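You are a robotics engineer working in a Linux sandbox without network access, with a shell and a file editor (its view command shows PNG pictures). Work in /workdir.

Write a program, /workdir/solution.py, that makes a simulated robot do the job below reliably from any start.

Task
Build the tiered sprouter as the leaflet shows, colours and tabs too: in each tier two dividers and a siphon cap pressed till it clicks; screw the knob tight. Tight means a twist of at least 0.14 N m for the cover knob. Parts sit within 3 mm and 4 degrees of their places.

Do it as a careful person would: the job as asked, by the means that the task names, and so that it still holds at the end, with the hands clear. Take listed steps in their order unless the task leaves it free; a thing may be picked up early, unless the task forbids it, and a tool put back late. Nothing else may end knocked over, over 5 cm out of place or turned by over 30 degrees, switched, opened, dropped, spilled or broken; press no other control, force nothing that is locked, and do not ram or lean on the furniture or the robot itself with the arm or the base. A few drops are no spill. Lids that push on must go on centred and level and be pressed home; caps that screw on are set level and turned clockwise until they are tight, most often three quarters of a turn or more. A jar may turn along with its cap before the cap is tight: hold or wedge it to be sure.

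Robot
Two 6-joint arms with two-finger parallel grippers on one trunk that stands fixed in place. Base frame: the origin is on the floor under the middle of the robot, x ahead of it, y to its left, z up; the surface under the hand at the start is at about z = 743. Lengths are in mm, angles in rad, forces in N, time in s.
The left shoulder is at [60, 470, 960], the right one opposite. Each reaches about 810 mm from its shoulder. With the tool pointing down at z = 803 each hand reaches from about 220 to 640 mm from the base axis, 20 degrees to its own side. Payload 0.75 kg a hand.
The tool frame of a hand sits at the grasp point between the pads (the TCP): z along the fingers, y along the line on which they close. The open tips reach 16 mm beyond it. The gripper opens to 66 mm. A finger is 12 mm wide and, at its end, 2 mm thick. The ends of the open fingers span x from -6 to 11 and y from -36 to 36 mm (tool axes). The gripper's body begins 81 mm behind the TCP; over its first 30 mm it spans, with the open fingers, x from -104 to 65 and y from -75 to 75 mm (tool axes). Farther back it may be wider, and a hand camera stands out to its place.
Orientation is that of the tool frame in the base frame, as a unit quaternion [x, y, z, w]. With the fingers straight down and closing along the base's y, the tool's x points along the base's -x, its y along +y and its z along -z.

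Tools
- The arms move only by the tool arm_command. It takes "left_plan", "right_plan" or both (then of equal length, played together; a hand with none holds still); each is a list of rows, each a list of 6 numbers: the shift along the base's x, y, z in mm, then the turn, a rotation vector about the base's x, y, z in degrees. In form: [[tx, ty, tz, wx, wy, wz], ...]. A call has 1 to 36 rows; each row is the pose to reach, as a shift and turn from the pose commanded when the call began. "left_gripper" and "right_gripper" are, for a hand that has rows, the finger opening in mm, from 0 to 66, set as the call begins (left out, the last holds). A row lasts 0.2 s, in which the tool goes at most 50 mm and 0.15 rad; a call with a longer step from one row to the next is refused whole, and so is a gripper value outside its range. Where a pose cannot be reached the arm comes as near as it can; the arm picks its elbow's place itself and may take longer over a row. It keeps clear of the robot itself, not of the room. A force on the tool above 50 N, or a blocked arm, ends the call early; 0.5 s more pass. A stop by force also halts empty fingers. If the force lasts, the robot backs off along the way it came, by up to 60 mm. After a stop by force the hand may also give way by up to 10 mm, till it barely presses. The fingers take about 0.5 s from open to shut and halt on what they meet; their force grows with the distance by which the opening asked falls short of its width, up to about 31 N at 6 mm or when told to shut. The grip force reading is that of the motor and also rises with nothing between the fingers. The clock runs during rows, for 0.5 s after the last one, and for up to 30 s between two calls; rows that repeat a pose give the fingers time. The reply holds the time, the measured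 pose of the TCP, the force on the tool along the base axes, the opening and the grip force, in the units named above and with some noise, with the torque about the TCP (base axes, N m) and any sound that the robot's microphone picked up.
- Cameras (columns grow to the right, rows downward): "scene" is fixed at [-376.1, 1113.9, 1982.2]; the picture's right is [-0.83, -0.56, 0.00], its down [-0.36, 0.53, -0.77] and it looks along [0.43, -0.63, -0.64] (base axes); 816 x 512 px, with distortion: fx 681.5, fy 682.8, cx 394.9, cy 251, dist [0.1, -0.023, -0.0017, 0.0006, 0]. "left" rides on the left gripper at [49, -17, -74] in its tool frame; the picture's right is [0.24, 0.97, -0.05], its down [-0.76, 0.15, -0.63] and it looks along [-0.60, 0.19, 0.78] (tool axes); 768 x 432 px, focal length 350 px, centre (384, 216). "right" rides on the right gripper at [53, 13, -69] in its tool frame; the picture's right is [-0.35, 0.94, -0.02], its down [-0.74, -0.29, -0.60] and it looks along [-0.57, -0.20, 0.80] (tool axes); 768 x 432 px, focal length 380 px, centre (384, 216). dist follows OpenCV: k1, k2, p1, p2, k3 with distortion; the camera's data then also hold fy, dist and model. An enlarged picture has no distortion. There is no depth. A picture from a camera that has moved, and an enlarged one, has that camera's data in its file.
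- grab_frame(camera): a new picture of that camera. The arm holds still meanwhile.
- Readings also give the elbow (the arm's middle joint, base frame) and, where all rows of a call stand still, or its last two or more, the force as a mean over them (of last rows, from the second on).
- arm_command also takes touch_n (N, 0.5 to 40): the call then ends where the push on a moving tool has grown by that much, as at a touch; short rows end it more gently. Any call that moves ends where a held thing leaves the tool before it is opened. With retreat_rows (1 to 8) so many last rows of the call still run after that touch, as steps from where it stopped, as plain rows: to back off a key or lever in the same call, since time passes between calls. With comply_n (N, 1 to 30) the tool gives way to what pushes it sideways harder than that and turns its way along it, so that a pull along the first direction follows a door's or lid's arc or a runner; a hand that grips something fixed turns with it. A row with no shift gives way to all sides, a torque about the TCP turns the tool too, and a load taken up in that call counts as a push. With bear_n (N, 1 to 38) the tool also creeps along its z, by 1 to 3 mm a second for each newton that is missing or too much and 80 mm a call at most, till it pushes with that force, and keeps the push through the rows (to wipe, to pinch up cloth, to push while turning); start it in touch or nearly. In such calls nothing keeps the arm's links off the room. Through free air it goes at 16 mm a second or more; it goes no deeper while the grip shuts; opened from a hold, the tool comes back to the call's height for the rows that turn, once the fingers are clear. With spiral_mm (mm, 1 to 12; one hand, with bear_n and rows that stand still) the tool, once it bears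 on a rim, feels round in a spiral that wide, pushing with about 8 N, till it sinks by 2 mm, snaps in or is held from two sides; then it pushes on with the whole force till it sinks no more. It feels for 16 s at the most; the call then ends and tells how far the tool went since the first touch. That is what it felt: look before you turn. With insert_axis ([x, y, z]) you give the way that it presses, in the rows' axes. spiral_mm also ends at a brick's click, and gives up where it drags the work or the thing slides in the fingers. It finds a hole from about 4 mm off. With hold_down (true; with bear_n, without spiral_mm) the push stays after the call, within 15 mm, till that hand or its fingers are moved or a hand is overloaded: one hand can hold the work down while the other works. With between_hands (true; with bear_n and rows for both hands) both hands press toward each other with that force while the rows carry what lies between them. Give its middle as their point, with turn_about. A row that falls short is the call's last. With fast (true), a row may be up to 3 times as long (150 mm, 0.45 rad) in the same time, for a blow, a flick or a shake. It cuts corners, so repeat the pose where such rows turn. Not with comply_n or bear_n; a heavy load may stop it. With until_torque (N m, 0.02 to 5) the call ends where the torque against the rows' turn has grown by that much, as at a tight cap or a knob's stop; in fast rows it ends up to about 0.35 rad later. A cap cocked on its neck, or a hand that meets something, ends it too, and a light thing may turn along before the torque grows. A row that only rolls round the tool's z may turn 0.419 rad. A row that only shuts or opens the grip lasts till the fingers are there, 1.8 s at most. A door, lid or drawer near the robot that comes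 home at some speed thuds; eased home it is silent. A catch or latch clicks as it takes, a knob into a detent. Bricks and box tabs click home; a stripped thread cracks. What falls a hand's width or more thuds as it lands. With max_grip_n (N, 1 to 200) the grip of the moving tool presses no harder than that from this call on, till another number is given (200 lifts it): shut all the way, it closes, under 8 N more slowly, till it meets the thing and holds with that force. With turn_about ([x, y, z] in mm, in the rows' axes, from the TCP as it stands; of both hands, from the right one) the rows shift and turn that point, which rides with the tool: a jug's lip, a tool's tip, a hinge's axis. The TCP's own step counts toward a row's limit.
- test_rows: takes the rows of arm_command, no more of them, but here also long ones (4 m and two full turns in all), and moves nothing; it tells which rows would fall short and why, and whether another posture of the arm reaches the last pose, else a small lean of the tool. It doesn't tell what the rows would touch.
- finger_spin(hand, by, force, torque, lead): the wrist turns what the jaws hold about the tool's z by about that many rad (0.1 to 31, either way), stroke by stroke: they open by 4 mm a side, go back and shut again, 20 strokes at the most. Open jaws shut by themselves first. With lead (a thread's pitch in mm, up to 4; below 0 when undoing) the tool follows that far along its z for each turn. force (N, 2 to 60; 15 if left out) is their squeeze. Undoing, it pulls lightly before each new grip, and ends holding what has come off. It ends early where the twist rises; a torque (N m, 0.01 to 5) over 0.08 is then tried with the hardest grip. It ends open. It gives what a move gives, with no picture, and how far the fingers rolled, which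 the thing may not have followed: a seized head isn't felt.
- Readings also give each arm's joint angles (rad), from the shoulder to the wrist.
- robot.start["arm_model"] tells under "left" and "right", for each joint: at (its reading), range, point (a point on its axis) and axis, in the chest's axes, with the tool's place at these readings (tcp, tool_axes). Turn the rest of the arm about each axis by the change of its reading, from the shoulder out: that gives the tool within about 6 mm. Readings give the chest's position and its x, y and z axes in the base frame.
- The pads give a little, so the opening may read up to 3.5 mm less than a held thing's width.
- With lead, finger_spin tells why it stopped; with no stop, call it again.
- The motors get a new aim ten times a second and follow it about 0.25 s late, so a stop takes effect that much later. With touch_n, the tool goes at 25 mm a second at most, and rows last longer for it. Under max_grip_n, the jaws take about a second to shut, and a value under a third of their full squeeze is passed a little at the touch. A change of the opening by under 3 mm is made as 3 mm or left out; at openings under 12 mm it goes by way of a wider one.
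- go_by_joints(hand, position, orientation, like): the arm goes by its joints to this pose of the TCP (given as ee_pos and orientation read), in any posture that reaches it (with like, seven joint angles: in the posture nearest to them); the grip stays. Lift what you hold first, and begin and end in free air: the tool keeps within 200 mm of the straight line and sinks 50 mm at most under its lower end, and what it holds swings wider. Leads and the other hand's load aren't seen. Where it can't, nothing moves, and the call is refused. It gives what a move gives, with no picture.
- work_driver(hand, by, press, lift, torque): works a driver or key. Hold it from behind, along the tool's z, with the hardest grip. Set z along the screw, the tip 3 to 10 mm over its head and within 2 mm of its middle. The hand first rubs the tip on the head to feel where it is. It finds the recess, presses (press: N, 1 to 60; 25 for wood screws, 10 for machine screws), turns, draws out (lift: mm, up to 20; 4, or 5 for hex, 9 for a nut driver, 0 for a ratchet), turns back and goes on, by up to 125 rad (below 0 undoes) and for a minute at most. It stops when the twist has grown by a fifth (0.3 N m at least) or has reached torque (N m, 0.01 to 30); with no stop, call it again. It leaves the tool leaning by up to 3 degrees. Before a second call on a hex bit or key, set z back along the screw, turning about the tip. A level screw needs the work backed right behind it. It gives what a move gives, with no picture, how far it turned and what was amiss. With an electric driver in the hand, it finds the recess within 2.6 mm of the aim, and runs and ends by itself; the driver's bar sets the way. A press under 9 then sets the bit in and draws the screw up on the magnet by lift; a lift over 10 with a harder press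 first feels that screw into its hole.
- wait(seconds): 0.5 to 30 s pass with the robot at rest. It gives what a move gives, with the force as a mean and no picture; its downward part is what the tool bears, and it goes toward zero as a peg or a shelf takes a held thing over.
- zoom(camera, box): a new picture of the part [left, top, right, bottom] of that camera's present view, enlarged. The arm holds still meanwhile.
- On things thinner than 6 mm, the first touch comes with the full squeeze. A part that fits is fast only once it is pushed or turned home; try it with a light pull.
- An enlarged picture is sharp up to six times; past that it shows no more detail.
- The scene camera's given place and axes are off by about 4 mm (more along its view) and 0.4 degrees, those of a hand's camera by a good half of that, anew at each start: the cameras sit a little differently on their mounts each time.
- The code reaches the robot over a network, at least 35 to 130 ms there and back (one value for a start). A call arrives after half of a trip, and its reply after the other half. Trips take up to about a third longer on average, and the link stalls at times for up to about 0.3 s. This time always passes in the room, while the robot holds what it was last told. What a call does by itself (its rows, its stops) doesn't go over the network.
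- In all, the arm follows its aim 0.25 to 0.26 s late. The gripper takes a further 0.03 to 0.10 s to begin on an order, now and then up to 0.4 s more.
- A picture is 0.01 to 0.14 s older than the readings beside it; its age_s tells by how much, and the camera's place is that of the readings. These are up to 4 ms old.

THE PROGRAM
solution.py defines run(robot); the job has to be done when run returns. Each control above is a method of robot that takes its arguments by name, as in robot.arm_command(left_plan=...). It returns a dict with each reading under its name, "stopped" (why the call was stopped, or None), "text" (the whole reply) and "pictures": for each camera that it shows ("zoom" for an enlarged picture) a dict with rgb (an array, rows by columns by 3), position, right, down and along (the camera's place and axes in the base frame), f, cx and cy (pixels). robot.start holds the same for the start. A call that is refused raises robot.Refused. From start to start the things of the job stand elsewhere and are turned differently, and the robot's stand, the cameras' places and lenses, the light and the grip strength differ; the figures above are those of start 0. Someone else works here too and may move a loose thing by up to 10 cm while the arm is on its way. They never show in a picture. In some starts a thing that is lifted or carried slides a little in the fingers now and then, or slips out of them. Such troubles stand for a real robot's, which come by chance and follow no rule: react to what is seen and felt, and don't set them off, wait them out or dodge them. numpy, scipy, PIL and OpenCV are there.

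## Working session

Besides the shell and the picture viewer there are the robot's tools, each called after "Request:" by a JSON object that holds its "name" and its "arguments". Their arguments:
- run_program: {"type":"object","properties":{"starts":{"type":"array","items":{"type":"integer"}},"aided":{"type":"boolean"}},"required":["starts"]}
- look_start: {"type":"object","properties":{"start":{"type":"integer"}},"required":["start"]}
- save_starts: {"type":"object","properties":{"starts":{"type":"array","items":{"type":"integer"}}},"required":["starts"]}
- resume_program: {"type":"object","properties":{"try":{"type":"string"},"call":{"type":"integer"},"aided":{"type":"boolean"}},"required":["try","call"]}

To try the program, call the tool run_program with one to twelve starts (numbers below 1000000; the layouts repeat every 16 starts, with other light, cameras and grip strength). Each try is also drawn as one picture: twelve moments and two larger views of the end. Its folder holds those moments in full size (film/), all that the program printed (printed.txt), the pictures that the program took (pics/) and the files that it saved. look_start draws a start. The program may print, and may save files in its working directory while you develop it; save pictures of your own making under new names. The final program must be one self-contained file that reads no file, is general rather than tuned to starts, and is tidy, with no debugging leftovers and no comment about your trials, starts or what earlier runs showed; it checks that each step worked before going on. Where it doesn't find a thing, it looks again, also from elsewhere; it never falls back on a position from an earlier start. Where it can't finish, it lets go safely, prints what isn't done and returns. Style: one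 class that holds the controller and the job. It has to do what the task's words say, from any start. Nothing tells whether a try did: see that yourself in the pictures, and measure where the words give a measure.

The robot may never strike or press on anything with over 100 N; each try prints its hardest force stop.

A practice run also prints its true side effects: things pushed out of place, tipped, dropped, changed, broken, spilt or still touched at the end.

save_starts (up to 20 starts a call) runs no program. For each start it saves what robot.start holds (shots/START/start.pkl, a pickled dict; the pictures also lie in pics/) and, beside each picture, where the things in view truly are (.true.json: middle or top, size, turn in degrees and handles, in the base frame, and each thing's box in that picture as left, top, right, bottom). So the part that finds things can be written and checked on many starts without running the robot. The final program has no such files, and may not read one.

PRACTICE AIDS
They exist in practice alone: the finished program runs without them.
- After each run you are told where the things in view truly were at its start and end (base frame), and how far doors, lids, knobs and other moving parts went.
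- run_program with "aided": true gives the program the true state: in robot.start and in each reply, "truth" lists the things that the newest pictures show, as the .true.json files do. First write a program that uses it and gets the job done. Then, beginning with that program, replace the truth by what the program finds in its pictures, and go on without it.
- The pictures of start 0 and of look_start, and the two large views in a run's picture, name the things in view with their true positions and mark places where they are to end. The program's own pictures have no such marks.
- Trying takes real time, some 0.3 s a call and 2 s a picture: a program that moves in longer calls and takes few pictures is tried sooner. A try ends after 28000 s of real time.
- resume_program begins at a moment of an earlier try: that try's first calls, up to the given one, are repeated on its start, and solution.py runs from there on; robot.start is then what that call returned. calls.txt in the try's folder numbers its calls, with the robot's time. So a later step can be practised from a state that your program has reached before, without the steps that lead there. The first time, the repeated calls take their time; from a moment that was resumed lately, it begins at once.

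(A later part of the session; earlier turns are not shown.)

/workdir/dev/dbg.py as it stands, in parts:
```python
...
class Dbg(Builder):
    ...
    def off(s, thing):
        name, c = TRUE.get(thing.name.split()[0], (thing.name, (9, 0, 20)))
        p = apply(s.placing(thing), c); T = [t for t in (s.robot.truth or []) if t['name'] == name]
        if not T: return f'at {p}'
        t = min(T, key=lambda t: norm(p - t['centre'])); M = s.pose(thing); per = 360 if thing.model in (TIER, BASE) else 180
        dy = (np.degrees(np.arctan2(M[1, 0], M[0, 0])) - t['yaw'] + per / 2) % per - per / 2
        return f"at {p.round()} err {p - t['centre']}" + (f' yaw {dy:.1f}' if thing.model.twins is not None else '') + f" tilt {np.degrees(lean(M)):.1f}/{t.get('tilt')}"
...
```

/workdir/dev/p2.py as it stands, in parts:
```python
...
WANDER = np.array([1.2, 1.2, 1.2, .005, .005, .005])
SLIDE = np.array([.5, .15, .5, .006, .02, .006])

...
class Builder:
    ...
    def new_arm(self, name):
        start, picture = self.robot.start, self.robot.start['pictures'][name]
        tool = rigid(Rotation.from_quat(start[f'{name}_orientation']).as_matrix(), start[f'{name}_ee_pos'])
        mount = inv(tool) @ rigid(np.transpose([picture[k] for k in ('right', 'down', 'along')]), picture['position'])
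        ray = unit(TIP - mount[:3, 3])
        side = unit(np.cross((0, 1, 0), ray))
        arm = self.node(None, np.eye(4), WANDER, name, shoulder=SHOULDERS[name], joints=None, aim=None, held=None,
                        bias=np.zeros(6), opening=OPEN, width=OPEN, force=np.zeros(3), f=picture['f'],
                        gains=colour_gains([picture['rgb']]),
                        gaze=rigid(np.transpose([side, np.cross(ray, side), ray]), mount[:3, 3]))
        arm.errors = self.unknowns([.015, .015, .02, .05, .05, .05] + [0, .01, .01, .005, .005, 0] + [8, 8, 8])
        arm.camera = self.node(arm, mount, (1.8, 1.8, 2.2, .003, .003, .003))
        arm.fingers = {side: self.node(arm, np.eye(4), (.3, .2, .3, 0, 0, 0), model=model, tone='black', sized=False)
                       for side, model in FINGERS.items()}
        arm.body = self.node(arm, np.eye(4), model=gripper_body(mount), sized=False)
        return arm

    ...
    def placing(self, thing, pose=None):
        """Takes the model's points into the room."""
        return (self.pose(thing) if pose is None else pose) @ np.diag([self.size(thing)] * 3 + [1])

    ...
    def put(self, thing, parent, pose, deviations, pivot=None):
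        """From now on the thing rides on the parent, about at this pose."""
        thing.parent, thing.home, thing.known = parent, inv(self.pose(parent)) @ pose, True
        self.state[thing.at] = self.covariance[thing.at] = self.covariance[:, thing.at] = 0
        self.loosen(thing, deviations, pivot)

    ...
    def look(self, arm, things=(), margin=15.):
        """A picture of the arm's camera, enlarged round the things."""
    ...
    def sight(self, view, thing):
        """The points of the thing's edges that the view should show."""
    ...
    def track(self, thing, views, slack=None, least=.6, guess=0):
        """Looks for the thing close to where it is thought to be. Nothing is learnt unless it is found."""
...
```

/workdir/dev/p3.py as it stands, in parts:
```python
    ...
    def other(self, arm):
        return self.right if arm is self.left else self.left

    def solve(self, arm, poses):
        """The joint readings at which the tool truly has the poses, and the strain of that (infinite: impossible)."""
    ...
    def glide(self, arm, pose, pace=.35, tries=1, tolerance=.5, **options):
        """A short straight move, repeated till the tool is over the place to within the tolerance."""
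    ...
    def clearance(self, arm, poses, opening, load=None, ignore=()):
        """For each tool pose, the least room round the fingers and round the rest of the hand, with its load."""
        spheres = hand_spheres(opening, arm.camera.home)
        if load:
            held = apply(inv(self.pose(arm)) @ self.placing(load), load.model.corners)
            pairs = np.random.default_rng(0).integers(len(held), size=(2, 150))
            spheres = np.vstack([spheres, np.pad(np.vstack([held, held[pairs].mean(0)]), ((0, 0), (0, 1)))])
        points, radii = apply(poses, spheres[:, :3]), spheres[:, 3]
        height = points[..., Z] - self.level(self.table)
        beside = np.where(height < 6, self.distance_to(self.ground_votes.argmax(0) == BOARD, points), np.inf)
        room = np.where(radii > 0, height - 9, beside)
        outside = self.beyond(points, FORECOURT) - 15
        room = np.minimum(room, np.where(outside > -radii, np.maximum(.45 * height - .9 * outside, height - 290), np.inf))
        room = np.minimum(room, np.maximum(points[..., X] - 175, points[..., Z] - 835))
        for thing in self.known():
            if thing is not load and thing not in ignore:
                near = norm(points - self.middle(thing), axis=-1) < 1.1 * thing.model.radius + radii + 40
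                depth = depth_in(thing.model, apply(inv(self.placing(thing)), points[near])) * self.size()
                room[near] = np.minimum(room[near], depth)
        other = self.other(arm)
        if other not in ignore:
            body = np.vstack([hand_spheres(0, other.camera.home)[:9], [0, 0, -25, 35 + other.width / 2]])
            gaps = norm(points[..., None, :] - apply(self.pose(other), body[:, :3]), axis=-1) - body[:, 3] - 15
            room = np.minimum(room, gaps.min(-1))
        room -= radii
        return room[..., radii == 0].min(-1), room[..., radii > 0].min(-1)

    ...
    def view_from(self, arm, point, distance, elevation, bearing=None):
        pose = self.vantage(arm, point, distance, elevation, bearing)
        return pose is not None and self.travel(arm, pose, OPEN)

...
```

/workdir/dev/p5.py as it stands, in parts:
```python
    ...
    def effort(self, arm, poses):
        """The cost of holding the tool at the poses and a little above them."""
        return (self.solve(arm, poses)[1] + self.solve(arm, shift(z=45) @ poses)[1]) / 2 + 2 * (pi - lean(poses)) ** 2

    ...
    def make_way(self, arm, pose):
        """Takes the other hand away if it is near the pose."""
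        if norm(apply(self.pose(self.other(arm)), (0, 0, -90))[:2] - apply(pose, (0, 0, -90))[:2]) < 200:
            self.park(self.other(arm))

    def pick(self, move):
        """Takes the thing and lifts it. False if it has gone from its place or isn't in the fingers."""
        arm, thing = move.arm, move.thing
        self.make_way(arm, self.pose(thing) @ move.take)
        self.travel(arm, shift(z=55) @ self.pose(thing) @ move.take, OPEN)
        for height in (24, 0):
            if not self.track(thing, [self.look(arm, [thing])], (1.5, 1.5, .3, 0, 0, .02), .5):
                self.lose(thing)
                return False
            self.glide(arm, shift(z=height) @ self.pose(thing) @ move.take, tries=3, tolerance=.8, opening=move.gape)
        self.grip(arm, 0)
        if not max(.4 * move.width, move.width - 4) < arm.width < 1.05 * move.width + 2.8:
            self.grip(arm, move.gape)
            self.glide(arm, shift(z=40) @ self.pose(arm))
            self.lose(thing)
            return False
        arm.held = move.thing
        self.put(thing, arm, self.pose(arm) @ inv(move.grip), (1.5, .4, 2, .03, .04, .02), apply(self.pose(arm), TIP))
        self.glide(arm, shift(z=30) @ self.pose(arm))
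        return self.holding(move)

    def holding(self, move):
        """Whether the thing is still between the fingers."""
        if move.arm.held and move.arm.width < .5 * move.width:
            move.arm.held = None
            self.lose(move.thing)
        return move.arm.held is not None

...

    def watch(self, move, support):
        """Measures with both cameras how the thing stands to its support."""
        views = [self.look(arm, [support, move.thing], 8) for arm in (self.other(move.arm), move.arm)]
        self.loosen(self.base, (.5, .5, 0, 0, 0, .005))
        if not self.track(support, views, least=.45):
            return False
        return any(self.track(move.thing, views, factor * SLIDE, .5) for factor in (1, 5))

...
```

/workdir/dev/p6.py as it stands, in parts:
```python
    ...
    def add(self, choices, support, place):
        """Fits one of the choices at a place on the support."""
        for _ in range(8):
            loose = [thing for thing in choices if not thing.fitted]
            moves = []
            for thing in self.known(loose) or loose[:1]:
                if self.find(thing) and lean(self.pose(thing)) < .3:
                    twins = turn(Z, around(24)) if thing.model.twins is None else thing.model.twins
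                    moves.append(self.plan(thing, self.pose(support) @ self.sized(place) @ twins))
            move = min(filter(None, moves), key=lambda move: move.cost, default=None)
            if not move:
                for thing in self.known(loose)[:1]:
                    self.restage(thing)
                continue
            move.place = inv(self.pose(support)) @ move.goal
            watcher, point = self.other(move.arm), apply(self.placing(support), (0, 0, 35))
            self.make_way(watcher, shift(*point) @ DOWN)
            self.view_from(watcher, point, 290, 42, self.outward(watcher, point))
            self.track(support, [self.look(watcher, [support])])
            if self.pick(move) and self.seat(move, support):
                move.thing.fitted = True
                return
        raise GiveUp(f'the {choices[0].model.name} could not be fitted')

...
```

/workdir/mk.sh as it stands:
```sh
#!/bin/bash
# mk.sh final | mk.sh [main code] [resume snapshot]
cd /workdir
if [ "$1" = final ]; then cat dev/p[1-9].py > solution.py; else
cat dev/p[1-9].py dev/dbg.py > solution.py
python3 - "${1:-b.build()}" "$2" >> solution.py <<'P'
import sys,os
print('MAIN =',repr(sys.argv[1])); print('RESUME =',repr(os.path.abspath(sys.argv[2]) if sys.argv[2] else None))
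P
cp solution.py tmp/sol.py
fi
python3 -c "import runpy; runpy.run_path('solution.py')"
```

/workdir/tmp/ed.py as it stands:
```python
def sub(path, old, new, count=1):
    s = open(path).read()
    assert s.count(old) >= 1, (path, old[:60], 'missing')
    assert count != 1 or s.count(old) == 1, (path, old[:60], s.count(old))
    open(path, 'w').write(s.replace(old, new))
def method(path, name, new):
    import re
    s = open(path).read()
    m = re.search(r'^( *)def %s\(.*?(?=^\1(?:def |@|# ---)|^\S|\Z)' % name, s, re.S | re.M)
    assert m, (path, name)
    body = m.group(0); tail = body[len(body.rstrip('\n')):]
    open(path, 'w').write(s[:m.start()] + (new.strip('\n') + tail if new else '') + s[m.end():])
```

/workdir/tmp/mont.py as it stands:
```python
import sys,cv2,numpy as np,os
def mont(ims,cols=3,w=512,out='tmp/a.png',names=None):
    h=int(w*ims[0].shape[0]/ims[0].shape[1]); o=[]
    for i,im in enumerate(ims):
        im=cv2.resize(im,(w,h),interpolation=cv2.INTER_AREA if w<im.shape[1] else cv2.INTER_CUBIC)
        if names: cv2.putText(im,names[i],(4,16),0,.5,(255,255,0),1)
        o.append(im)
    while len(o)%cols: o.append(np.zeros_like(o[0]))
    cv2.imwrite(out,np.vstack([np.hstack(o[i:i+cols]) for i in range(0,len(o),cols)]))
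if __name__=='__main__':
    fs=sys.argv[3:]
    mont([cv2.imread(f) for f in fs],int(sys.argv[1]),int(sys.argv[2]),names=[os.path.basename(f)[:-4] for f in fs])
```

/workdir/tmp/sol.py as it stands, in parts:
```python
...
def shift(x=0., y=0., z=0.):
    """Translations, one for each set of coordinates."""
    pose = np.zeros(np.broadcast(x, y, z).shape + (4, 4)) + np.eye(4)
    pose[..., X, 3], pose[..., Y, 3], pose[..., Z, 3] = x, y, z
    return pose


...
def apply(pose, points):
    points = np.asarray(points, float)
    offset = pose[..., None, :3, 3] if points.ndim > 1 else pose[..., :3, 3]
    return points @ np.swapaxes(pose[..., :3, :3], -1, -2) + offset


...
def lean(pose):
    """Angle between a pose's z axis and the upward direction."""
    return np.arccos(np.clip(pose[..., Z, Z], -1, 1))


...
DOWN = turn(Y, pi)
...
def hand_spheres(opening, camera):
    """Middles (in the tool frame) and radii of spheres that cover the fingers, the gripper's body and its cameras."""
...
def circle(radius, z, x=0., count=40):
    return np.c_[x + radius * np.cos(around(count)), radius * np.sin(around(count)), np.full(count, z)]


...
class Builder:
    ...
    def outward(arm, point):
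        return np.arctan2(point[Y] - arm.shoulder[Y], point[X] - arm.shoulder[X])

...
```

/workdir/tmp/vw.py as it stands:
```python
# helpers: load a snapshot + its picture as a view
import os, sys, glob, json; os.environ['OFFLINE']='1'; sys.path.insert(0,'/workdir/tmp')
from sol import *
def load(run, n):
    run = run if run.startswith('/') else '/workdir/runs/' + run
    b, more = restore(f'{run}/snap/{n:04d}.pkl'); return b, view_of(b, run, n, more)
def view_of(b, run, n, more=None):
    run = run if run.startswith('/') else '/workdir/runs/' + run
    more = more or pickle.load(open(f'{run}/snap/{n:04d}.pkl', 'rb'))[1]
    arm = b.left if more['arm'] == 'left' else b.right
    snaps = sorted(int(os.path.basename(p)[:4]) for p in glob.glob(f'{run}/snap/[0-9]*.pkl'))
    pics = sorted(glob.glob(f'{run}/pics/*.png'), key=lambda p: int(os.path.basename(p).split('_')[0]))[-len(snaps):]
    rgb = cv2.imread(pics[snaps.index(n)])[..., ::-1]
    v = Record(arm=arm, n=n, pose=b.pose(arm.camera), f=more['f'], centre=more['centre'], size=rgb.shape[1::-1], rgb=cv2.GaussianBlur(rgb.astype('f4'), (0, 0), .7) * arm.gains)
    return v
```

View /workdir/tmp/a.png

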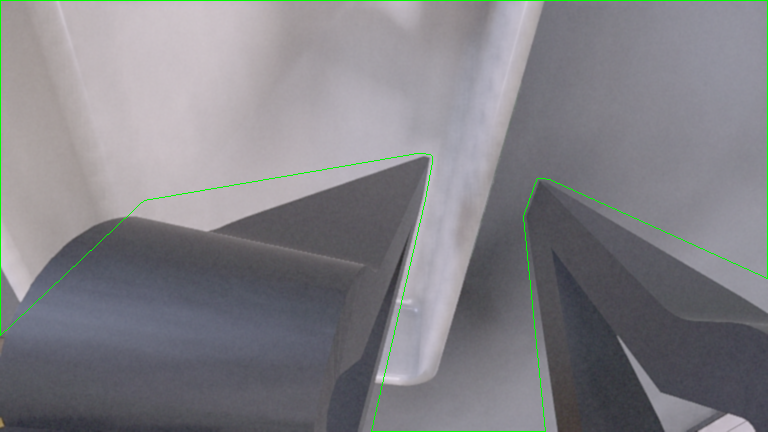

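```bash
cd /workdir && ./mk.sh "b.place_base()
for st in list(b.steps())[:4]: b.add(*st)" runs/015_start0/snap/place_base_0052.pkl
```

```text
(no output)
```

Request:
{"name": "resume_program", "arguments": {"try": "015_start0", "call": 52, "aided": true}}

```text
start 0: the program ran to its end; ended at 251 s after 108 calls; force stops 0; side effects: st green is still touched; picture: runs/017_start0/film.png
truly, at the start (base frame, mm): sprouter base middle [462.0, 69.0, 765.0], turned 125.0 degrees; green tier middle [489.0, 279.0, 772.0], turned 101.0 degrees; bed divider middle [414.0, -337.0, 764.0], turned 106.0 degrees; bed divider middle [419.0, -367.0, 764.0], turned 97.0 degrees; yellow tier middle [376.0, -219.0, 772.0], turned 115.0 degrees; bed divider middle [417.0, -414.0, 764.0], turned 99.0 degrees; bed divider middle [555.0, -330.0, 764.0], turned 99.0 degrees; orange tier middle [534.0, -190.0, 772.0], turned -73.0 degrees; bed divider middle [554.0, -377.0, 764.0], turned 105.0 degrees; bed divider middle [570.0, -402.0, 764.0], turned 101.0 degrees; sprouter cover middle [358.0, 253.0, 767.0], turned -78.0 degrees; siphon cap middle [483.0, 399.0, 760.0], turned -14.0 degrees; siphon cap middle [481.0, 463.0, 760.0], turned 129.0 degrees; siphon cap middle [340.0, 431.0, 760.0], turned -74.0 degrees; cover knob middle [285.0, 352.0, 761.0], turned -162.0 degrees; divider board middle [467.0, -269.0, 753.0], turned -81.0 degrees
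truly, at the end (base frame, mm): sprouter base middle [350.0, 39.0, 765.0], turned 150.0 degrees; green tier middle [340.0, 34.0, 832.0], turned 150.0 degrees; bed divider middle [414.0, -337.0, 764.0], turned 106.0 degrees; bed divider middle [419.0, -367.0, 764.0], turned 97.0 degrees; yellow tier middle [376.0, -219.0, 772.0], turned 115.0 degrees; bed divider middle [555.0, -330.0, 764.0], turned 99.0 degrees; orange tier middle [534.0, -190.0, 772.0], turned -73.0 degrees; bed divider middle [554.0, -377.0, 764.0], turned 105.0 degrees; bed divider middle [570.0, -402.0, 764.0], turned 101.0 degrees; sprouter cover middle [358.0, 253.0, 767.0], turned -78.0 degrees; siphon cap middle [484.0, 395.0, 759.0], turned -63.0 degrees; siphon cap middle [477.0, 461.0, 759.0], turned -152.0 degrees; siphon cap middle [338.0, 428.0, 759.0], turned -129.0 degrees; cover knob middle [285.0, 352.0, 761.0], turned -162.0 degrees; divider board middle [467.0, -269.0, 753.0], turned -81.0 degrees; siphon board middle [413.0, 315.0, 748.0], turned -79.0 degrees
Traceback (most recent call last):
  File "solution.py", line 1601, in run
    try: exec(MAIN, {**globals(), "b": b})
         ~~~~^^^^^^^^^^^^^^^^^^^^^^^^^^^^^
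  File "<string>", line 2, in <module>
  File "solution.py", line 1586, in g
    r = f(s, *a, **k)
  File "solution.py", line 1479, in add
    if self.pick(move) and self.seat(move, support):
                           ~~~~~~~~~^^^^^^^^^^^^^^^
  File "solution.py", line 1586, in g
    r = f(s, *a, **k)
  File "solution.py", line 1414, in seat
    raise GiveUp(f'the {thing.name} does not go in')
<run_path>.GiveUp: the green tier does not go in
```

```bash
cd /workdir && awk '/grip \(0/{f=1} f' runs/017_start0/log.txt | cut -c1-170 | head -90
```

```text
    #66 grip (0,) w 7.6 N 30.8 F [-1.   1.1  2.7]
    glide x1 off [ -6.9   7.3 -26.8] [2.4 2.2 0.4] F [  3.   -2.8 -13.2] w 7.6
#67 t=157 cpu=4 set_down . [350.0, 40.0, 744.0]
  #[69] l base: q 0.99 sc 0.77 sh 0.13 su 1 s 0.996~2 at [349.  44. 779.] err [ 2.1  0.6 -0.1] yaw -0.8 tilt 1.7/1
    glide x1 off [0.4 0.1 5.2] [-0.2 -0.3  0.1] F [-7.7  7.8 -5.3] w 7.6
    glide x1 off [ 2.2 -1.5  2.9] [-0.5 -0.6  0.2] F [-4.   3.4 -3.7] w 7.6
#71 t=163 cpu=4 let_go . frame 1 [350.0, 40.0, 744.0] [3.0, 3.0, 0.5, 0.0, 0.0, 0.05]
    #73 grip (np.float64(25.979858559216584),) w 25.7 N 0.1 F [-1.   0.7  0. ]
    glide x1 off [ 2.8 -3.   9. ] [-0.7 -0.5  0.3] F [ 0.3 -1.7 -3.2] w 25.7
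    #75 grip (66.0,) w 65.7 N 0.0 F [ 1.6 -1.7 -2.7]
  #[76] l base: q 0.96 sc 0.79 sh 0.34 su 1 s 0.996~2 at [352.  39. 765.] err [ 2.3 -0.3  0.4] yaw 0.3 tilt 0.1/0
#76 t=169 cpu=4 add ['green tier'] base [0.0, 0.0, 36.0]
    plan green tier: left cost 0.0 tilts 0 0 w 2.4 goal [352.  38. 780.] lean 0 yaw 150 cpu 0.0
#76 t=169 cpu=4 park left
#77 t=174 cpu=4 view_from right [351.79, 37.9, 779.35] 290 42 1.05
  #[79] r base: q 0.90 sc 0.73 sh 1.00 su 0 s 0.996~2 at [352.  39. 765.] err [ 2.5 -0.1  0.3] yaw 0.3 tilt 0.1/0
#79 t=178 cpu=4 pick .
  #[81] l green tier: q 0.84 sc 0.89 sh 0.51 su 1 s 0.996~2 at [492. 277. 773.] err [ 2.9 -1.9  0.6] yaw 0.3 tilt 0.1/0
    glide x1 off [0.6 0.3 0.4] [-0.1 -0.1 -0.3] F [ 2.7 -0.6  3. ] w 21.8
  #[83] l green tier: q 0.82 sc 0.85 sh 0.39 su 0 s 0.996~2 at [492. 277. 773.] err [ 3.1 -1.6  0.7] yaw 0.4 tilt 0.1/0
    glide x2 off [-0.4  0.3 -1.2] [ 0.1  0.3 -0. ] F [0.  0.9 1.9] w 21.8
    #86 grip (0,) w 2.3 N 30.6 F [-3.8  1.6  2.3]
  #87 arm_command: stopped in row 6 (left hand): the held thing left the tool; the commanded pose is now the measured one stopped in row 6 (left hand): the held thing lef
    glide x1 off [-1.3  0.1 -0.1] [0.  0.3 0. ] F [-1.8  1.1 -0.7] w 0.0
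#87 t=190 cpu=4 lose green tier
  #87 pick FAILED
#87 t=190 cpu=4 search ['green tier'] .
#87 t=190 cpu=4 view_from left [491.96, 268.91, 752.71] 330 68
  #[89] l green tier: q 0.96 sc 0.96 sh 0.92 su 1 s 0.996~2 at [491. 278. 771.] err [ 2.9 -1.6 -1.2] yaw 0.1 tilt 0.9/0
#89 t=193 cpu=5 inspect green tier
#89 t=193 cpu=5 view_from left [492.65, 269.65, 770.91] 270 62 -0.43
  #[91] l green tier: q 0.84 sc 0.81 sh 0.77 su 5 s 0.996~2 at [491. 279. 771.] err [ 3.3 -1.2 -0.8] yaw 0.0 tilt 2.3/0
    mark green tier [0.0, 1.0] True
    plan green tier: left cost 0.0 tilts 2 0 w 2.4 goal [352.  38. 780.] lean 0 yaw 150 cpu 0.0
#91 t=196 cpu=5 view_from right [352.0, 38.11, 779.25] 290 42 1.05
  #[93] r base: q 0.91 sc 0.72 sh 1.00 su 0 s 0.996~2 at [352.  39. 765.] err [ 2.4 -0.1  0.3] yaw 0.3 tilt 0.1/0
#93 t=197 cpu=6 pick .
  #[95] l green tier: q 0.86 sc 0.91 sh 0.51 su 10 s 0.996~2 at [491. 279. 773.] err [ 3.2 -1.   0.6] yaw 0.0 tilt 1.2/0
    glide x2 off [ 0.  -0.5 -0.1] [-0.9 -0.2  0.1] F [ 1.7 -1.4  2.5] w 21.8
  #[98] l green tier: q 0.81 sc 0.85 sh 0.38 su 1 s 0.996~2 at [491. 280. 772.] err [ 3.4 -0.2  0.3] yaw 0.5 tilt 1.1/0
    glide x3 off [ 0.4 -0.4 -0.4] [-0.4 -0.4 -0. ] F [-0.4  0.7  1.7] w 21.8
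    #102 grip (0,) w 2.3 N 31.4 F [-0.2  0.2  1.6]
    glide x1 off [-1.7  1.8 -3.2] [ 0.6  0.5 -0. ] F [-1.3  0.  -5.1] w 2.3
#103 t=211 cpu=6 seat . base
#103 t=211 cpu=6 lower . base [-0.0, 0.0, 36.0]
  #104 arm_command: None the left forearm leant on something, up to 5 N
  #[105, 106] rl base: q 0.55 sc 0.51 sh 0.50 su 17 s 0.996~2 at [352.  38. 765.] err [ 2.  -0.9  0.3] yaw 0.4 tilt 0.3/0
  #[105, 106] rl green tier: q 0.63 sc 0.68 sh 0.53 su 14 s 0.995~2 at [349.  49. 823.] err [ 2.5  1.6 -1.3] yaw -0.4 tilt 3.3/2
    watch True off [-0.1 -9.8 22. ] [-2.9 -1.2 -0.8] inhand [ 0.3  1.6  1.8 -2.4  0.8  0.8]
  #107 arm_command: None the left forearm leant on something, up to 5 N
    glide x3 off [ 4.   6.6 10.4] [ 3.1 -0.4 -0.4] F [-2.9  7.9 -1.8] w 2.3
  #[110, 111] rl base: q 0.58 sc 0.52 sh 0.49 su 3 s 0.995~2 at [352.  37. 766.] err [ 2.  -1.5  0.7] yaw 0.3 tilt 0.3/0
  #[110, 111] rl green tier: q 0.63 sc 0.68 sh 0.55 su 2 s 0.995~2 at [348.  49. 823.] err [ 3.2  1.8 -1.4] yaw -1.2 tilt 3.5/2
    watch True off [  0.3 -10.2  21.9] [-3.  -1.  -0.5] inhand [ 0.4  1.9  2.2 -2.7  0.7  1. ]
    glide x3 off [ 3.9  7.1 10. ] [ 3.1 -0.6 -0.5] F [-4.   7.4 -1.8] w 2.3
  #[115, 116] rl base: q 0.59 sc 0.52 sh 0.48 su 1 s 0.995~2 at [352.  37. 766.] err [ 1.9 -1.6  0.7] yaw 0.3 tilt 0.4/0
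  #[115, 116] rl green tier: q 0.65 sc 0.70 sh 0.55 su 0 s 0.995~2 at [348.  49. 822.] err [ 3.1  1.9 -1.6] yaw -1.3 tilt 3.6/2
    watch True off [  0.4 -10.3  21.7] [-3.1 -0.8 -0.6] inhand [ 0.5  2.   2.4 -3.   0.6  1.1]
    glide x3 off [3.7 7.2 9.8] [ 3.1 -0.8 -0.6] F [-3.2  7.  -1.9] w 2.3
  #[120, 121] rl base: q 0.57 sc 0.52 sh 0.49 su 1 s 0.995~2 at [352.  37. 766.] err [ 1.8 -1.6  0.7] yaw 0.2 tilt 0.4/0
  #[120, 121] rl green tier: q 0.66 sc 0.70 sh 0.55 su 1 s 0.995~2 at [348.  49. 822.] err [ 3.1  1.8 -1.6] yaw -1.2 tilt 3.7/2
    watch True off [  0.4 -10.4  21.7] [-3.2 -0.9 -0.5] inhand [ 0.6  2.1  2.6 -3.2  0.8  1. ]
    glide x3 off [3.8 7.2 9.7] [ 3.2 -0.8 -0.5] F [-3.5  8.7 -1.9] w 2.3
  #[125, 126] rl base: q 0.55 sc 0.51 sh 0.49 su 0 s 0.995~2 at [352.  37. 766.] err [ 1.8 -1.6  0.7] yaw 0.2 tilt 0.4/0
  #[125, 126] rl green tier: q 0.68 sc 0.71 sh 0.55 su 0 s 0.995~2 at [348.  49. 822.] err [ 3.1  1.8 -1.5] yaw -1.1 tilt 3.8/2
    watch True off [  0.4 -10.5  21.7] [-3.3 -0.9 -0.4] inhand [ 0.6  2.1  2.6 -3.3  1.   0.9]
    glide x3 off [3.9 7.1 9.6] [ 3.3 -0.8 -0.4] F [-3.1  7.5 -1.4] w 2.3
  #[130, 131] rl base: q 0.57 sc 0.52 sh 0.49 su 0 s 0.995~2 at [352.  37. 766.] err [ 1.8 -1.7  0.7] yaw 0.2 tilt 0.4/0
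  #[130, 131] rl green tier: q 0.67 sc 0.70 sh 0.55 su 0 s 0.995~2 at [348.  49. 822.] err [ 3.1  1.8 -1.6] yaw -1.1 tilt 4.0/2
    watch True off [  0.4 -10.6  21.7] [-3.4 -0.9 -0.3] inhand [ 0.7  2.2  2.7 -3.4  1.1  0.8]
    glide x3 off [4.  7.1 9.5] [ 3.4 -0.9 -0.3] F [-3.1  6.1 -1.6] w 2.3
  #[135, 136] rl base: q 0.57 sc 0.53 sh 0.49 su 0 s 0.995~2 at [352.  37. 766.] err [ 1.8 -1.7  0.7] yaw 0.3 tilt 0.5/0
  #[135, 136] rl green tier: q 0.69 sc 0.71 sh 0.55 su 0 s 0.995~2 at [348.  49. 822.] err [ 3.   1.8 -1.6] yaw -1.0 tilt 4.0/2
    watch True off [  0.5 -10.6  21.7] [-3.4 -0.9 -0.3] inhand [ 0.8  2.2  2.8 -3.5  1.1  0.7]
    glide x3 off [3.9 7.1 9.4] [ 3.4 -0.9 -0.3] F [-3.2  7.1 -1.9] w 2.3
    glide x1 off [ 3.9  7.  18.4] [ 3.4 -0.9 -0.3] F [-3.1  7.4 -1.9] w 2.3
  #[141, 142] rl base: q 0.57 sc 0.53 sh 0.49 su 0 s 0.995~2 at [352.  37. 766.] err [ 1.7 -1.6  0.7] yaw 0.3 tilt 0.5/0
  #[141, 142] rl green tier: q 0.68 sc 0.71 sh 0.56 su 0 s 0.995~2 at [348.  49. 822.] err [ 3.1  1.8 -1.6] yaw -1.0 tilt 4.1/2
    watch True off [  0.3 -10.6  21.7] [-3.5 -0.9 -0.3] inhand [ 0.7  2.2  2.8 -3.6  1.2  0.7]
    glide x1 off [  0.   0. -17.] [0. 0. 0.] F [-3.2  7.6 -1.3] w 2.3
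#143 t=236 cpu=8 lower . base [-0.0, 0.0, 36.0]
  #144 arm_command: None the left forearm leant on something, up to 5 N
  #[145, 146] rl base: q 0.42 sc 0.48 sh 0.45 su 2 s 0.995~2 at [352.  38. 766.] err [ 1.7 -1.4  0.6] yaw 0.4 tilt 0.5/0
    watch False off [ 4.5 -7.1  8.7] [-2.7 -0.6  1.8] inhand [ 0.7  2.2  2.8 -3.6  1.2  0.7]
  #146 lower FAILED
    glide x1 off [ 0.6 -1.5 -5.5] [0.5 0.4 0.5] F [-1.5  2.7 -2.5] w 2.3
#147 t=239 cpu=8 lower . base [-0.0, 0.0, 36.0]
  #[149, 150] rl base: q 0.47 sc 0.50 sh 0.44 su 5 s 0.995~2 at [351.  38. 766.] err [ 1.4 -1.4  0.7] yaw 0.4 tilt 0.6/0
  #[149, 150] rl green tier: q 0.56 sc 0.63 sh 0.53 su 1 s 0.995~2 at [343.  46. 814.] err [ 2.1  1.  -1.4] yaw -0.7 tilt 1.9/1
    watch True off [ 2.6 -5.4 13.1] [-1.4  0.4  1.8] inhand [ 1.   2.3  2.9 -3.7  1.1  0.7]
```

```bash
cd /workdir && ls runs/017_start0/film; python3 tmp/mont.py 2 700 runs/017_start0/ov/0105.jpg runs/017_start0/ov/0106.jpg; cp tmp/a.png tmp/b.png
```

```text
00_129s.png
01_136s.png
02_148s.png
03_157s.png
04_166s.png
05_178s.png
06_200s.png
07_211s.png
08_223s.png
09_234s.png
10_248s.png
11_251s.png
```

View /workdir/runs/017_start0/film.png

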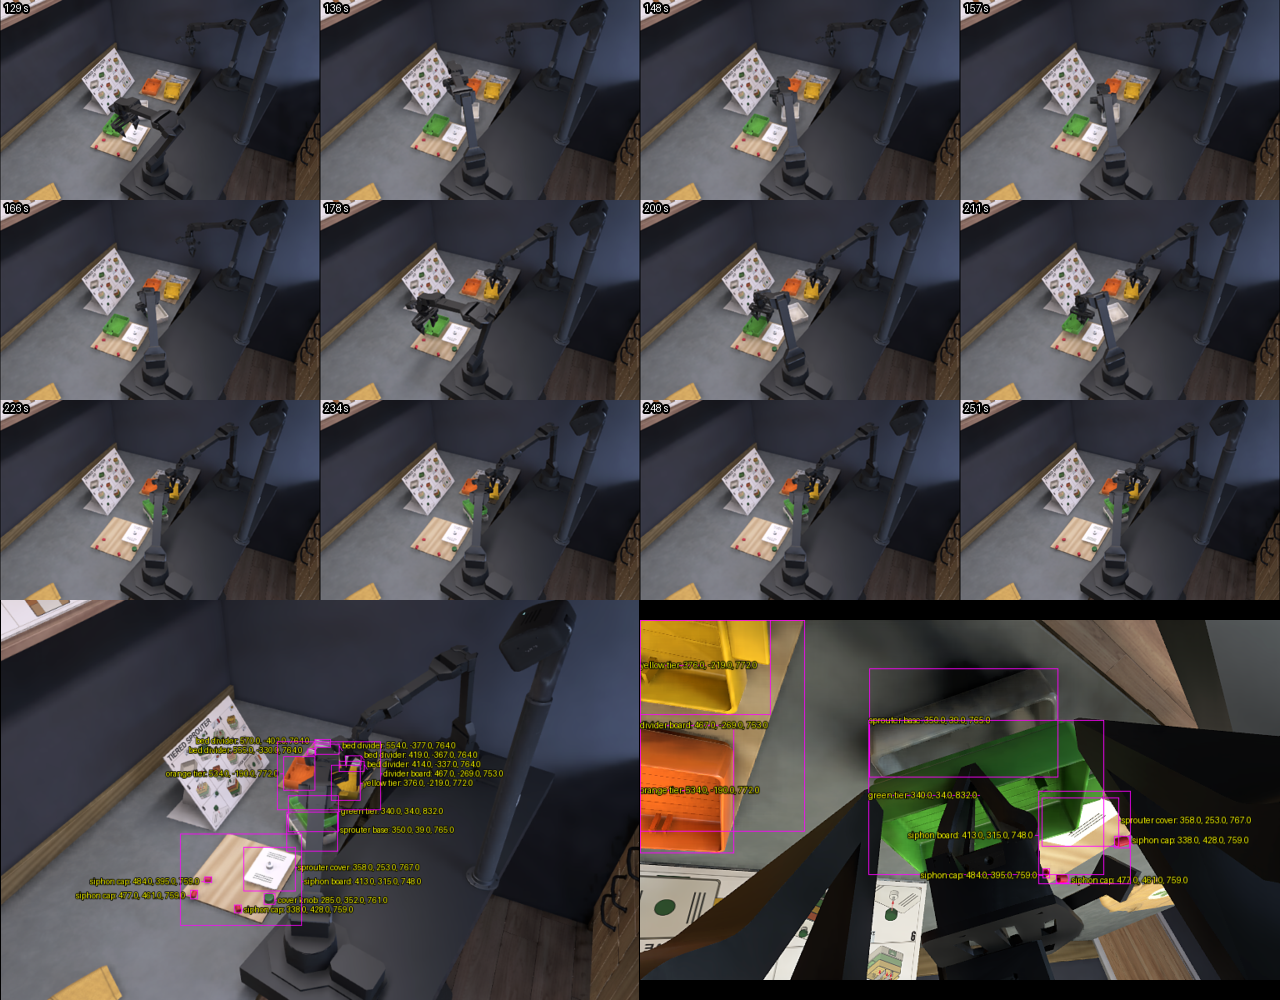

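View /workdir/tmp/b.png

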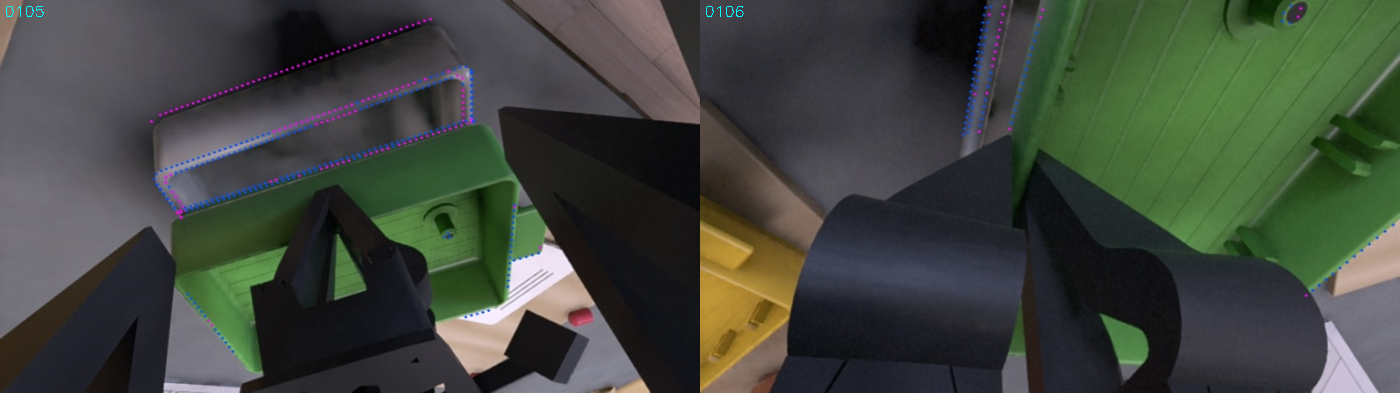

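```bash
cd /workdir && python3 - <<'E'
import sys; sys.path.insert(0,'tmp')
from ed import *
sub('dev/p3.py', """        other = self.other(arm)
        if other not in ignore:
            body = np.vstack([hand_spheres(0, other.camera.home)[:9], [0, 0, -25, 35 + other.width / 2]])
            gaps = norm(points[..., None, :] - apply(self.pose(other), body[:, :3]), axis=-1) - body[:, 3] - 15
            room = np.minimum(room, gaps.min(-1))
        room -= radii""", """        other = self.other(arm)
        if other not in ignore:
            body = np.vstack([hand_spheres(0, other.camera.home)[:9], [0, 0, -25, 35 + other.width / 2]])
            for pose in [self.pose(other), *other.bound_for]:
                gaps = norm(points[..., None, :] - apply(pose, body[:, :3]), axis=-1) - body[:, 3] - 15
                room = np.minimum(room, gaps.min(-1))
        room -= radii""")
sub('dev/p2.py', "joints=None, aim=None, held=None,", "joints=None, aim=None, held=None,\n                        bound_for=[],")
sub('dev/p2.py', "SLIDE = np.array([.5, .15, .5, .006, .02, .006])", "SLIDE = np.array([.4, .03, .4, .002, .015, .002])")
sub('dev/p5.py', """        self.glide(arm, shift(z=30) @ self.pose(arm))
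        return self.holding(move)""", """        move.bias = arm.bias.copy()
        self.glide(arm, shift(z=25) @ self.pose(arm), tries=3, tolerance=4)
        return self.holding(move)""")
sub('dev/p5.py', """        arm.held = None
        self.put(move.thing, parent, pose, deviations)""", """        arm.held, arm.bias = None, move.bias
        self.put(move.thing, parent, pose, deviations)""")
sub('dev/p5.py', """        return (self.solve(arm, poses)[1] + self.solve(arm, shift(z=45) @ poses)[1]) / 2 + 2 * (pi - lean(poses)) ** 2""",
"""        return ((self.solve(arm, poses)[1] + self.solve(arm, shift(z=45) @ poses)[1]) / 2 + 2 * (pi - lean(poses)) ** 2
                + norm(poses[:, :2, 3] - arm.shoulder[:2], axis=1) / 500)""")
sub('dev/p6.py', """            watcher, point = self.other(move.arm), apply(self.placing(support), (0, 0, 35))
            self.make_way(watcher, shift(*point) @ DOWN)
            self.view_from(watcher, point, 290, 42, self.outward(watcher, point))
            self.track(support, [self.look(watcher, [support])])
""", """            self.stand_by(move, support)
""")
sub('dev/p5.py', "    def watch(self, move, support):", '''    def stand_by(self, move, support):
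        """Puts the free hand where it sees the support and is out of the working hand's way."""
        watcher, point = self.other(move.arm), apply(self.placing(support), (0, 0, 35))
        self.make_way(watcher, shift(*point) @ DOWN)
        move.arm.bound_for = shift(z=(0, 45, 90)) @ move.goal @ move.grip
        self.view_from(watcher, point, 310, 40, self.outward(watcher, point))
        move.arm.bound_for = []
        return self.track(support, [self.look(watcher, [support])])

    def watch(self, move, support):''')
E
grep -n "add \[" runs/017_start0/log.txt; ./mk.sh "for a in b.arms: a.bound_for=[]
for st in list(b.steps())[:4]: b.add(*st)" runs/017_start0/snap/add_0076.pkl; head -3 runs/017_start0/calls.txt; tail -2 runs/017_start0/calls.txt
```

```text
33:#76 t=169 cpu=4 add ['green tier'] base [0.0, 0.0, 36.0]
1 1.7 s go_by_joints
2 3.0 s go_by_joints
3 5.0 s arm_command
159 249.4 s zoom
160 250.7 s arm_command
```

Request:
{"name": "resume_program", "arguments": {"try": "017_start0", "call": 76, "aided": true}}

```text
start 0: the program ran to its end; ended at 210 s after 30 calls; force stops 0; side effects: st green is still touched; picture: runs/018_start0/film.png
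truly, at the start (base frame, mm): sprouter base middle [462.0, 69.0, 765.0], turned 125.0 degrees; green tier middle [489.0, 279.0, 772.0], turned 101.0 degrees; bed divider middle [414.0, -337.0, 764.0], turned 106.0 degrees; bed divider middle [419.0, -367.0, 764.0], turned 97.0 degrees; yellow tier middle [376.0, -219.0, 772.0], turned 115.0 degrees; bed divider middle [417.0, -414.0, 764.0], turned 99.0 degrees; bed divider middle [555.0, -330.0, 764.0], turned 99.0 degrees; orange tier middle [534.0, -190.0, 772.0], turned -73.0 degrees; bed divider middle [554.0, -377.0, 764.0], turned 105.0 degrees; bed divider middle [570.0, -402.0, 764.0], turned 101.0 degrees; sprouter cover middle [358.0, 253.0, 767.0], turned -78.0 degrees; siphon cap middle [483.0, 399.0, 760.0], turned -14.0 degrees; siphon cap middle [481.0, 463.0, 760.0], turned 129.0 degrees; siphon cap middle [340.0, 431.0, 760.0], turned -74.0 degrees; cover knob middle [285.0, 352.0, 761.0], turned -162.0 degrees; divider board middle [467.0, -269.0, 753.0], turned -81.0 degrees
truly, at the end (base frame, mm): sprouter base middle [350.0, 39.0, 765.0], turned 150.0 degrees; green tier middle [339.0, 41.0, 825.0], turned 150.0 degrees; bed divider middle [414.0, -337.0, 764.0], turned 106.0 degrees; bed divider middle [419.0, -367.0, 764.0], turned 97.0 degrees; yellow tier middle [376.0, -219.0, 772.0], turned 115.0 degrees; bed divider middle [417.0, -414.0, 764.0], turned 99.0 degrees; bed divider middle [555.0, -330.0, 764.0], turned 99.0 degrees; orange tier middle [534.0, -190.0, 772.0], turned -73.0 degrees; bed divider middle [554.0, -377.0, 764.0], turned 105.0 degrees; bed divider middle [570.0, -402.0, 764.0], turned 101.0 degrees; sprouter cover middle [358.0, 253.0, 767.0], turned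 -78.0 degrees; siphon cap middle [484.0, 395.0, 759.0], turned -63.0 degrees; siphon cap middle [477.0, 461.0, 759.0], turned -152.0 degrees; siphon cap middle [338.0, 428.0, 759.0], turned -129.0 degrees; cover knob middle [285.0, 352.0, 761.0], turned -162.0 degrees; divider board middle [467.0, -269.0, 753.0], turned -81.0 degrees
Traceback (most recent call last):
  File "solution.py", line 1611, in run
    try: exec(MAIN, {**globals(), "b": b})
         ~~~~^^^^^^^^^^^^^^^^^^^^^^^^^^^^^
  File "<string>", line 2, in <module>
  File "solution.py", line 1596, in g
    r = f(s, *a, **k)
  File "solution.py", line 1489, in add
    if self.pick(move) and self.seat(move, support):
                           ~~~~~~~~~^^^^^^^^^^^^^^^
  File "solution.py", line 1596, in g
    r = f(s, *a, **k)
  File "solution.py", line 1427, in seat
    raise GiveUp(f'the {thing.name} does not go in')
<run_path>.GiveUp: the green tier does not go in
```

```bash
cd /workdir && cut -c1-150 runs/018_start0/log.txt | head -100
```

```text
#76 t=0 cpu=0 add ['green tier'] base [0.0, 0.0, 36.0]
    plan green tier: left cost 2.0 tilts 0 0 w 2.4 goal [352.  38. 780.] lean 0 yaw 150 cpu 0.0
#76 t=0 cpu=0 park left
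#77 t=174 cpu=0 view_from right [351.79, 37.9, 779.35] 310 40 1.05
  #[79] r base: q 0.91 sc 0.71 sh 1.00 su 2 s 0.996~2 at [352.  39. 766.] err [ 2.5 -0.4  0.6] yaw 0.4 tilt 0.3/0
#79 t=177 cpu=1 pick .
  #[81] l green tier: q 0.84 sc 0.89 sh 0.51 su 1 s 0.996~2 at [492. 277. 773.] err [ 2.9 -1.7  0.8] yaw 0.2 tilt 0.1/0
    glide x3 off [ 0.5  0.1 -1.2] [-0.1 -0.2  0.1] F [ 3.  -2.  -4.1] w 21.8
  #[85] l green tier: q 0.81 sc 0.82 sh 0.39 su 0 s 0.996~2 at [492. 277. 773.] err [ 3.3 -2.2  0.7] yaw 0.4 tilt 0.1/0
    glide x3 off [-0.5  1.   0.1] [0.2 0.2 0.3] F [-0.5  1.1  1.4] w 21.8
    #89 grip (0,) w 2.3 N 30.6 F [-3.   1.   1.6]
    glide x1 off [-0.4  0.2 -2. ] [-0.2 -0.4 -0.1] F [ 6.3 -3.9 -4.2] w 2.3
#90 t=193 cpu=1 seat . base
#90 t=193 cpu=1 lower . base [0.0, 0.0, 36.0]
  #[92, 93] rl base: q 0.41 sc 0.41 sh 0.47 su 4 s 0.996~2 at [352.  37. 765.] err [ 2.  -1.6  0.2] yaw 0.4 tilt 0.3/0
    watch False off [ 0.8  0.3 21.9] [ 0.3 -0.5 -0.6] inhand [0. 0. 0. 0. 0. 0.]
  #93 lower FAILED
    glide x1 off [-1.3 -0.3 -1.9] [0.2 0.1 0.5] F [-1.   0.9 -4.7] w 2.3
#94 t=199 cpu=1 lower . base [0.0, 0.0, 36.0]
  #[96, 97] rl base: q 0.45 sc 0.41 sh 0.48 su 3 s 0.996~2 at [352.  37. 765.] err [ 1.8 -1.5  0.2] yaw 0.4 tilt 0.3/0
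  #[96, 97] rl green tier: q 0.46 sc 0.62 sh 0.65 su 57 s 0.995~2 at [343.  46. 806.] err [ 3.3  2.2 -1.4] yaw -0.3 tilt 0.9/1
  #[96, 97] rl green tier: q 0.51 sc 0.63 sh 0.69 su 34 s 0.995~2 at [343.  47. 805.] err [ 3.1  2.6 -2. ] yaw -0.3 tilt 0.7/1
    watch False off [-0.4 -3.8 21.6] [-0.   0.   0.3] inhand [0. 0. 0. 0. 0. 0.]
  #97 lower FAILED
    glide x1 off [ 0.1 -0.2  0.6] [ 0.4 -0.  -0.2] F [-0.6  1.1 -4.6] w 2.3
#98 t=203 cpu=1 lower . base [0.0, 0.0, 36.0]
  #[100, 101] rl base: q 0.31 sc 0.34 sh 0.47 su 2 s 0.996~2 at [352.  37. 765.] err [ 1.6 -1.8  0.1] yaw 0.5 tilt 0.3/0
    watch False off [ 0.1  1.2 24.3] [0.3 0.3 0.2] inhand [0. 0. 0. 0. 0. 0.]
  #101 lower FAILED
    glide x1 off [-1.3 -0.4 -0.3] [ 0.1 -0.1 -0.1] F [-0.4  0.5 -5.1] w 2.3
#102 t=206 cpu=2 lower . base [0.0, 0.0, 36.0]
  #[104, 105] rl base: q 0.31 sc 0.36 sh 0.48 su 1 s 0.996~2 at [351.  37. 765.] err [ 1.4 -2.   0.1] yaw 0.5 tilt 0.3/0
    watch False off [ 0.   0.8 23.1] [ 0.1  0.1 -0.2] inhand [0. 0. 0. 0. 0. 0.]
  #105 lower FAILED
    glide x1 off [ 0.8 -0.1  0. ] [0.1 0.2 0. ] F [ 0.3 -0.9 -4.8] w 2.3
Traceback (most recent call last):
  File "solution.py", line 1611, in run
    try: exec(MAIN, {**globals(), "b": b})
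         ~~~~^^^^^^^^^^^^^^^^^^^^^^^^^^^^^
  File "<string>", line 2, in <module>
  File "solution.py", line 1596, in g
    r = f(s, *a, **k)
  File "solution.py", line 1489, in add
    if self.pick(move) and self.seat(move, support):
                           ~~~~~~~~~^^^^^^^^^^^^^^^
  File "solution.py", line 1596, in g
    r = f(s, *a, **k)
  File "solution.py", line 1427, in seat
    raise GiveUp(f'the {thing.name} does not go in')
<run_path>.GiveUp: the green tier does not go in

END 106 209.9 cpu 1.737613565
```

```bash
cd /workdir && cat >> tmp/vw.py <<'E'
def draw(b, v, things, gamma=.6, k=1):
    im = (255 * np.clip(v.rgb[..., ::-1] / 255, 0, 1) ** gamma).astype('u1').copy()
    if k != 1: im = cv2.resize(im, None, fx=k, fy=k, interpolation=cv2.INTER_CUBIC)
    for t, c in zip(things, [(255, 0, 255), (255, 80, 0), (0, 0, 255), (0, 255, 255)] * 5):
        for p in b.sight(v, t).pixels: cv2.circle(im, tuple((((p + .5) * k - .5) * 16).astype(int).tolist()), 12, c, -1, cv2.LINE_AA, 4)
    return im
def show(ims, cols=2, path='/workdir/tmp/a.png'):
    while len(ims) % cols: ims = ims + [ims[0] * 0]
    cv2.imwrite(path, np.vstack([np.hstack(ims[i:i + cols]) for i in range(0, len(ims), cols)]))
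E
cat > tmp/t1.py <<'E'
from vw import *
ims=[]
b, v = load('018_start0', 79); b.track(b.base,[v]); ims.append(draw(b, v, [b.base]))
b, v = load('018_start0', 85); b.track(b.tiers[0],[v]); ims.append(draw(b, v, [b.base, b.tiers[0]]))
b, v = load('018_start0', 93); u = view_of(b, '018_start0', 92)
ims += [draw(b, w, [b.base, b.tiers[0]]) for w in (u, v)]
print(b.off(b.base), b.off(b.tiers[0]))
show(ims)
E
cd tmp && python3 t1.py
```

```text
  #[79] r base: q 0.91 sc 0.71 sh 1.00 su 2 s 0.996~2 at [352.  39. 766.] err [ 2.5 -0.4  0.6] yaw 0.4 tilt 0.3/0
  #[85] l green tier: q 0.81 sc 0.82 sh 0.39 su 1 s 0.996~2 at [492. 277. 773.] err [ 3.  -1.8  0.6] yaw 0.3 tilt 0.1/0
at [352.  39. 765.] err [ 2.5 -0.3  0.3] yaw 0.4 tilt 0.3/0 at [344.  43. 822.] err [ 4.7 -1.2 15.2] yaw -0.2 tilt 0.6/1
```

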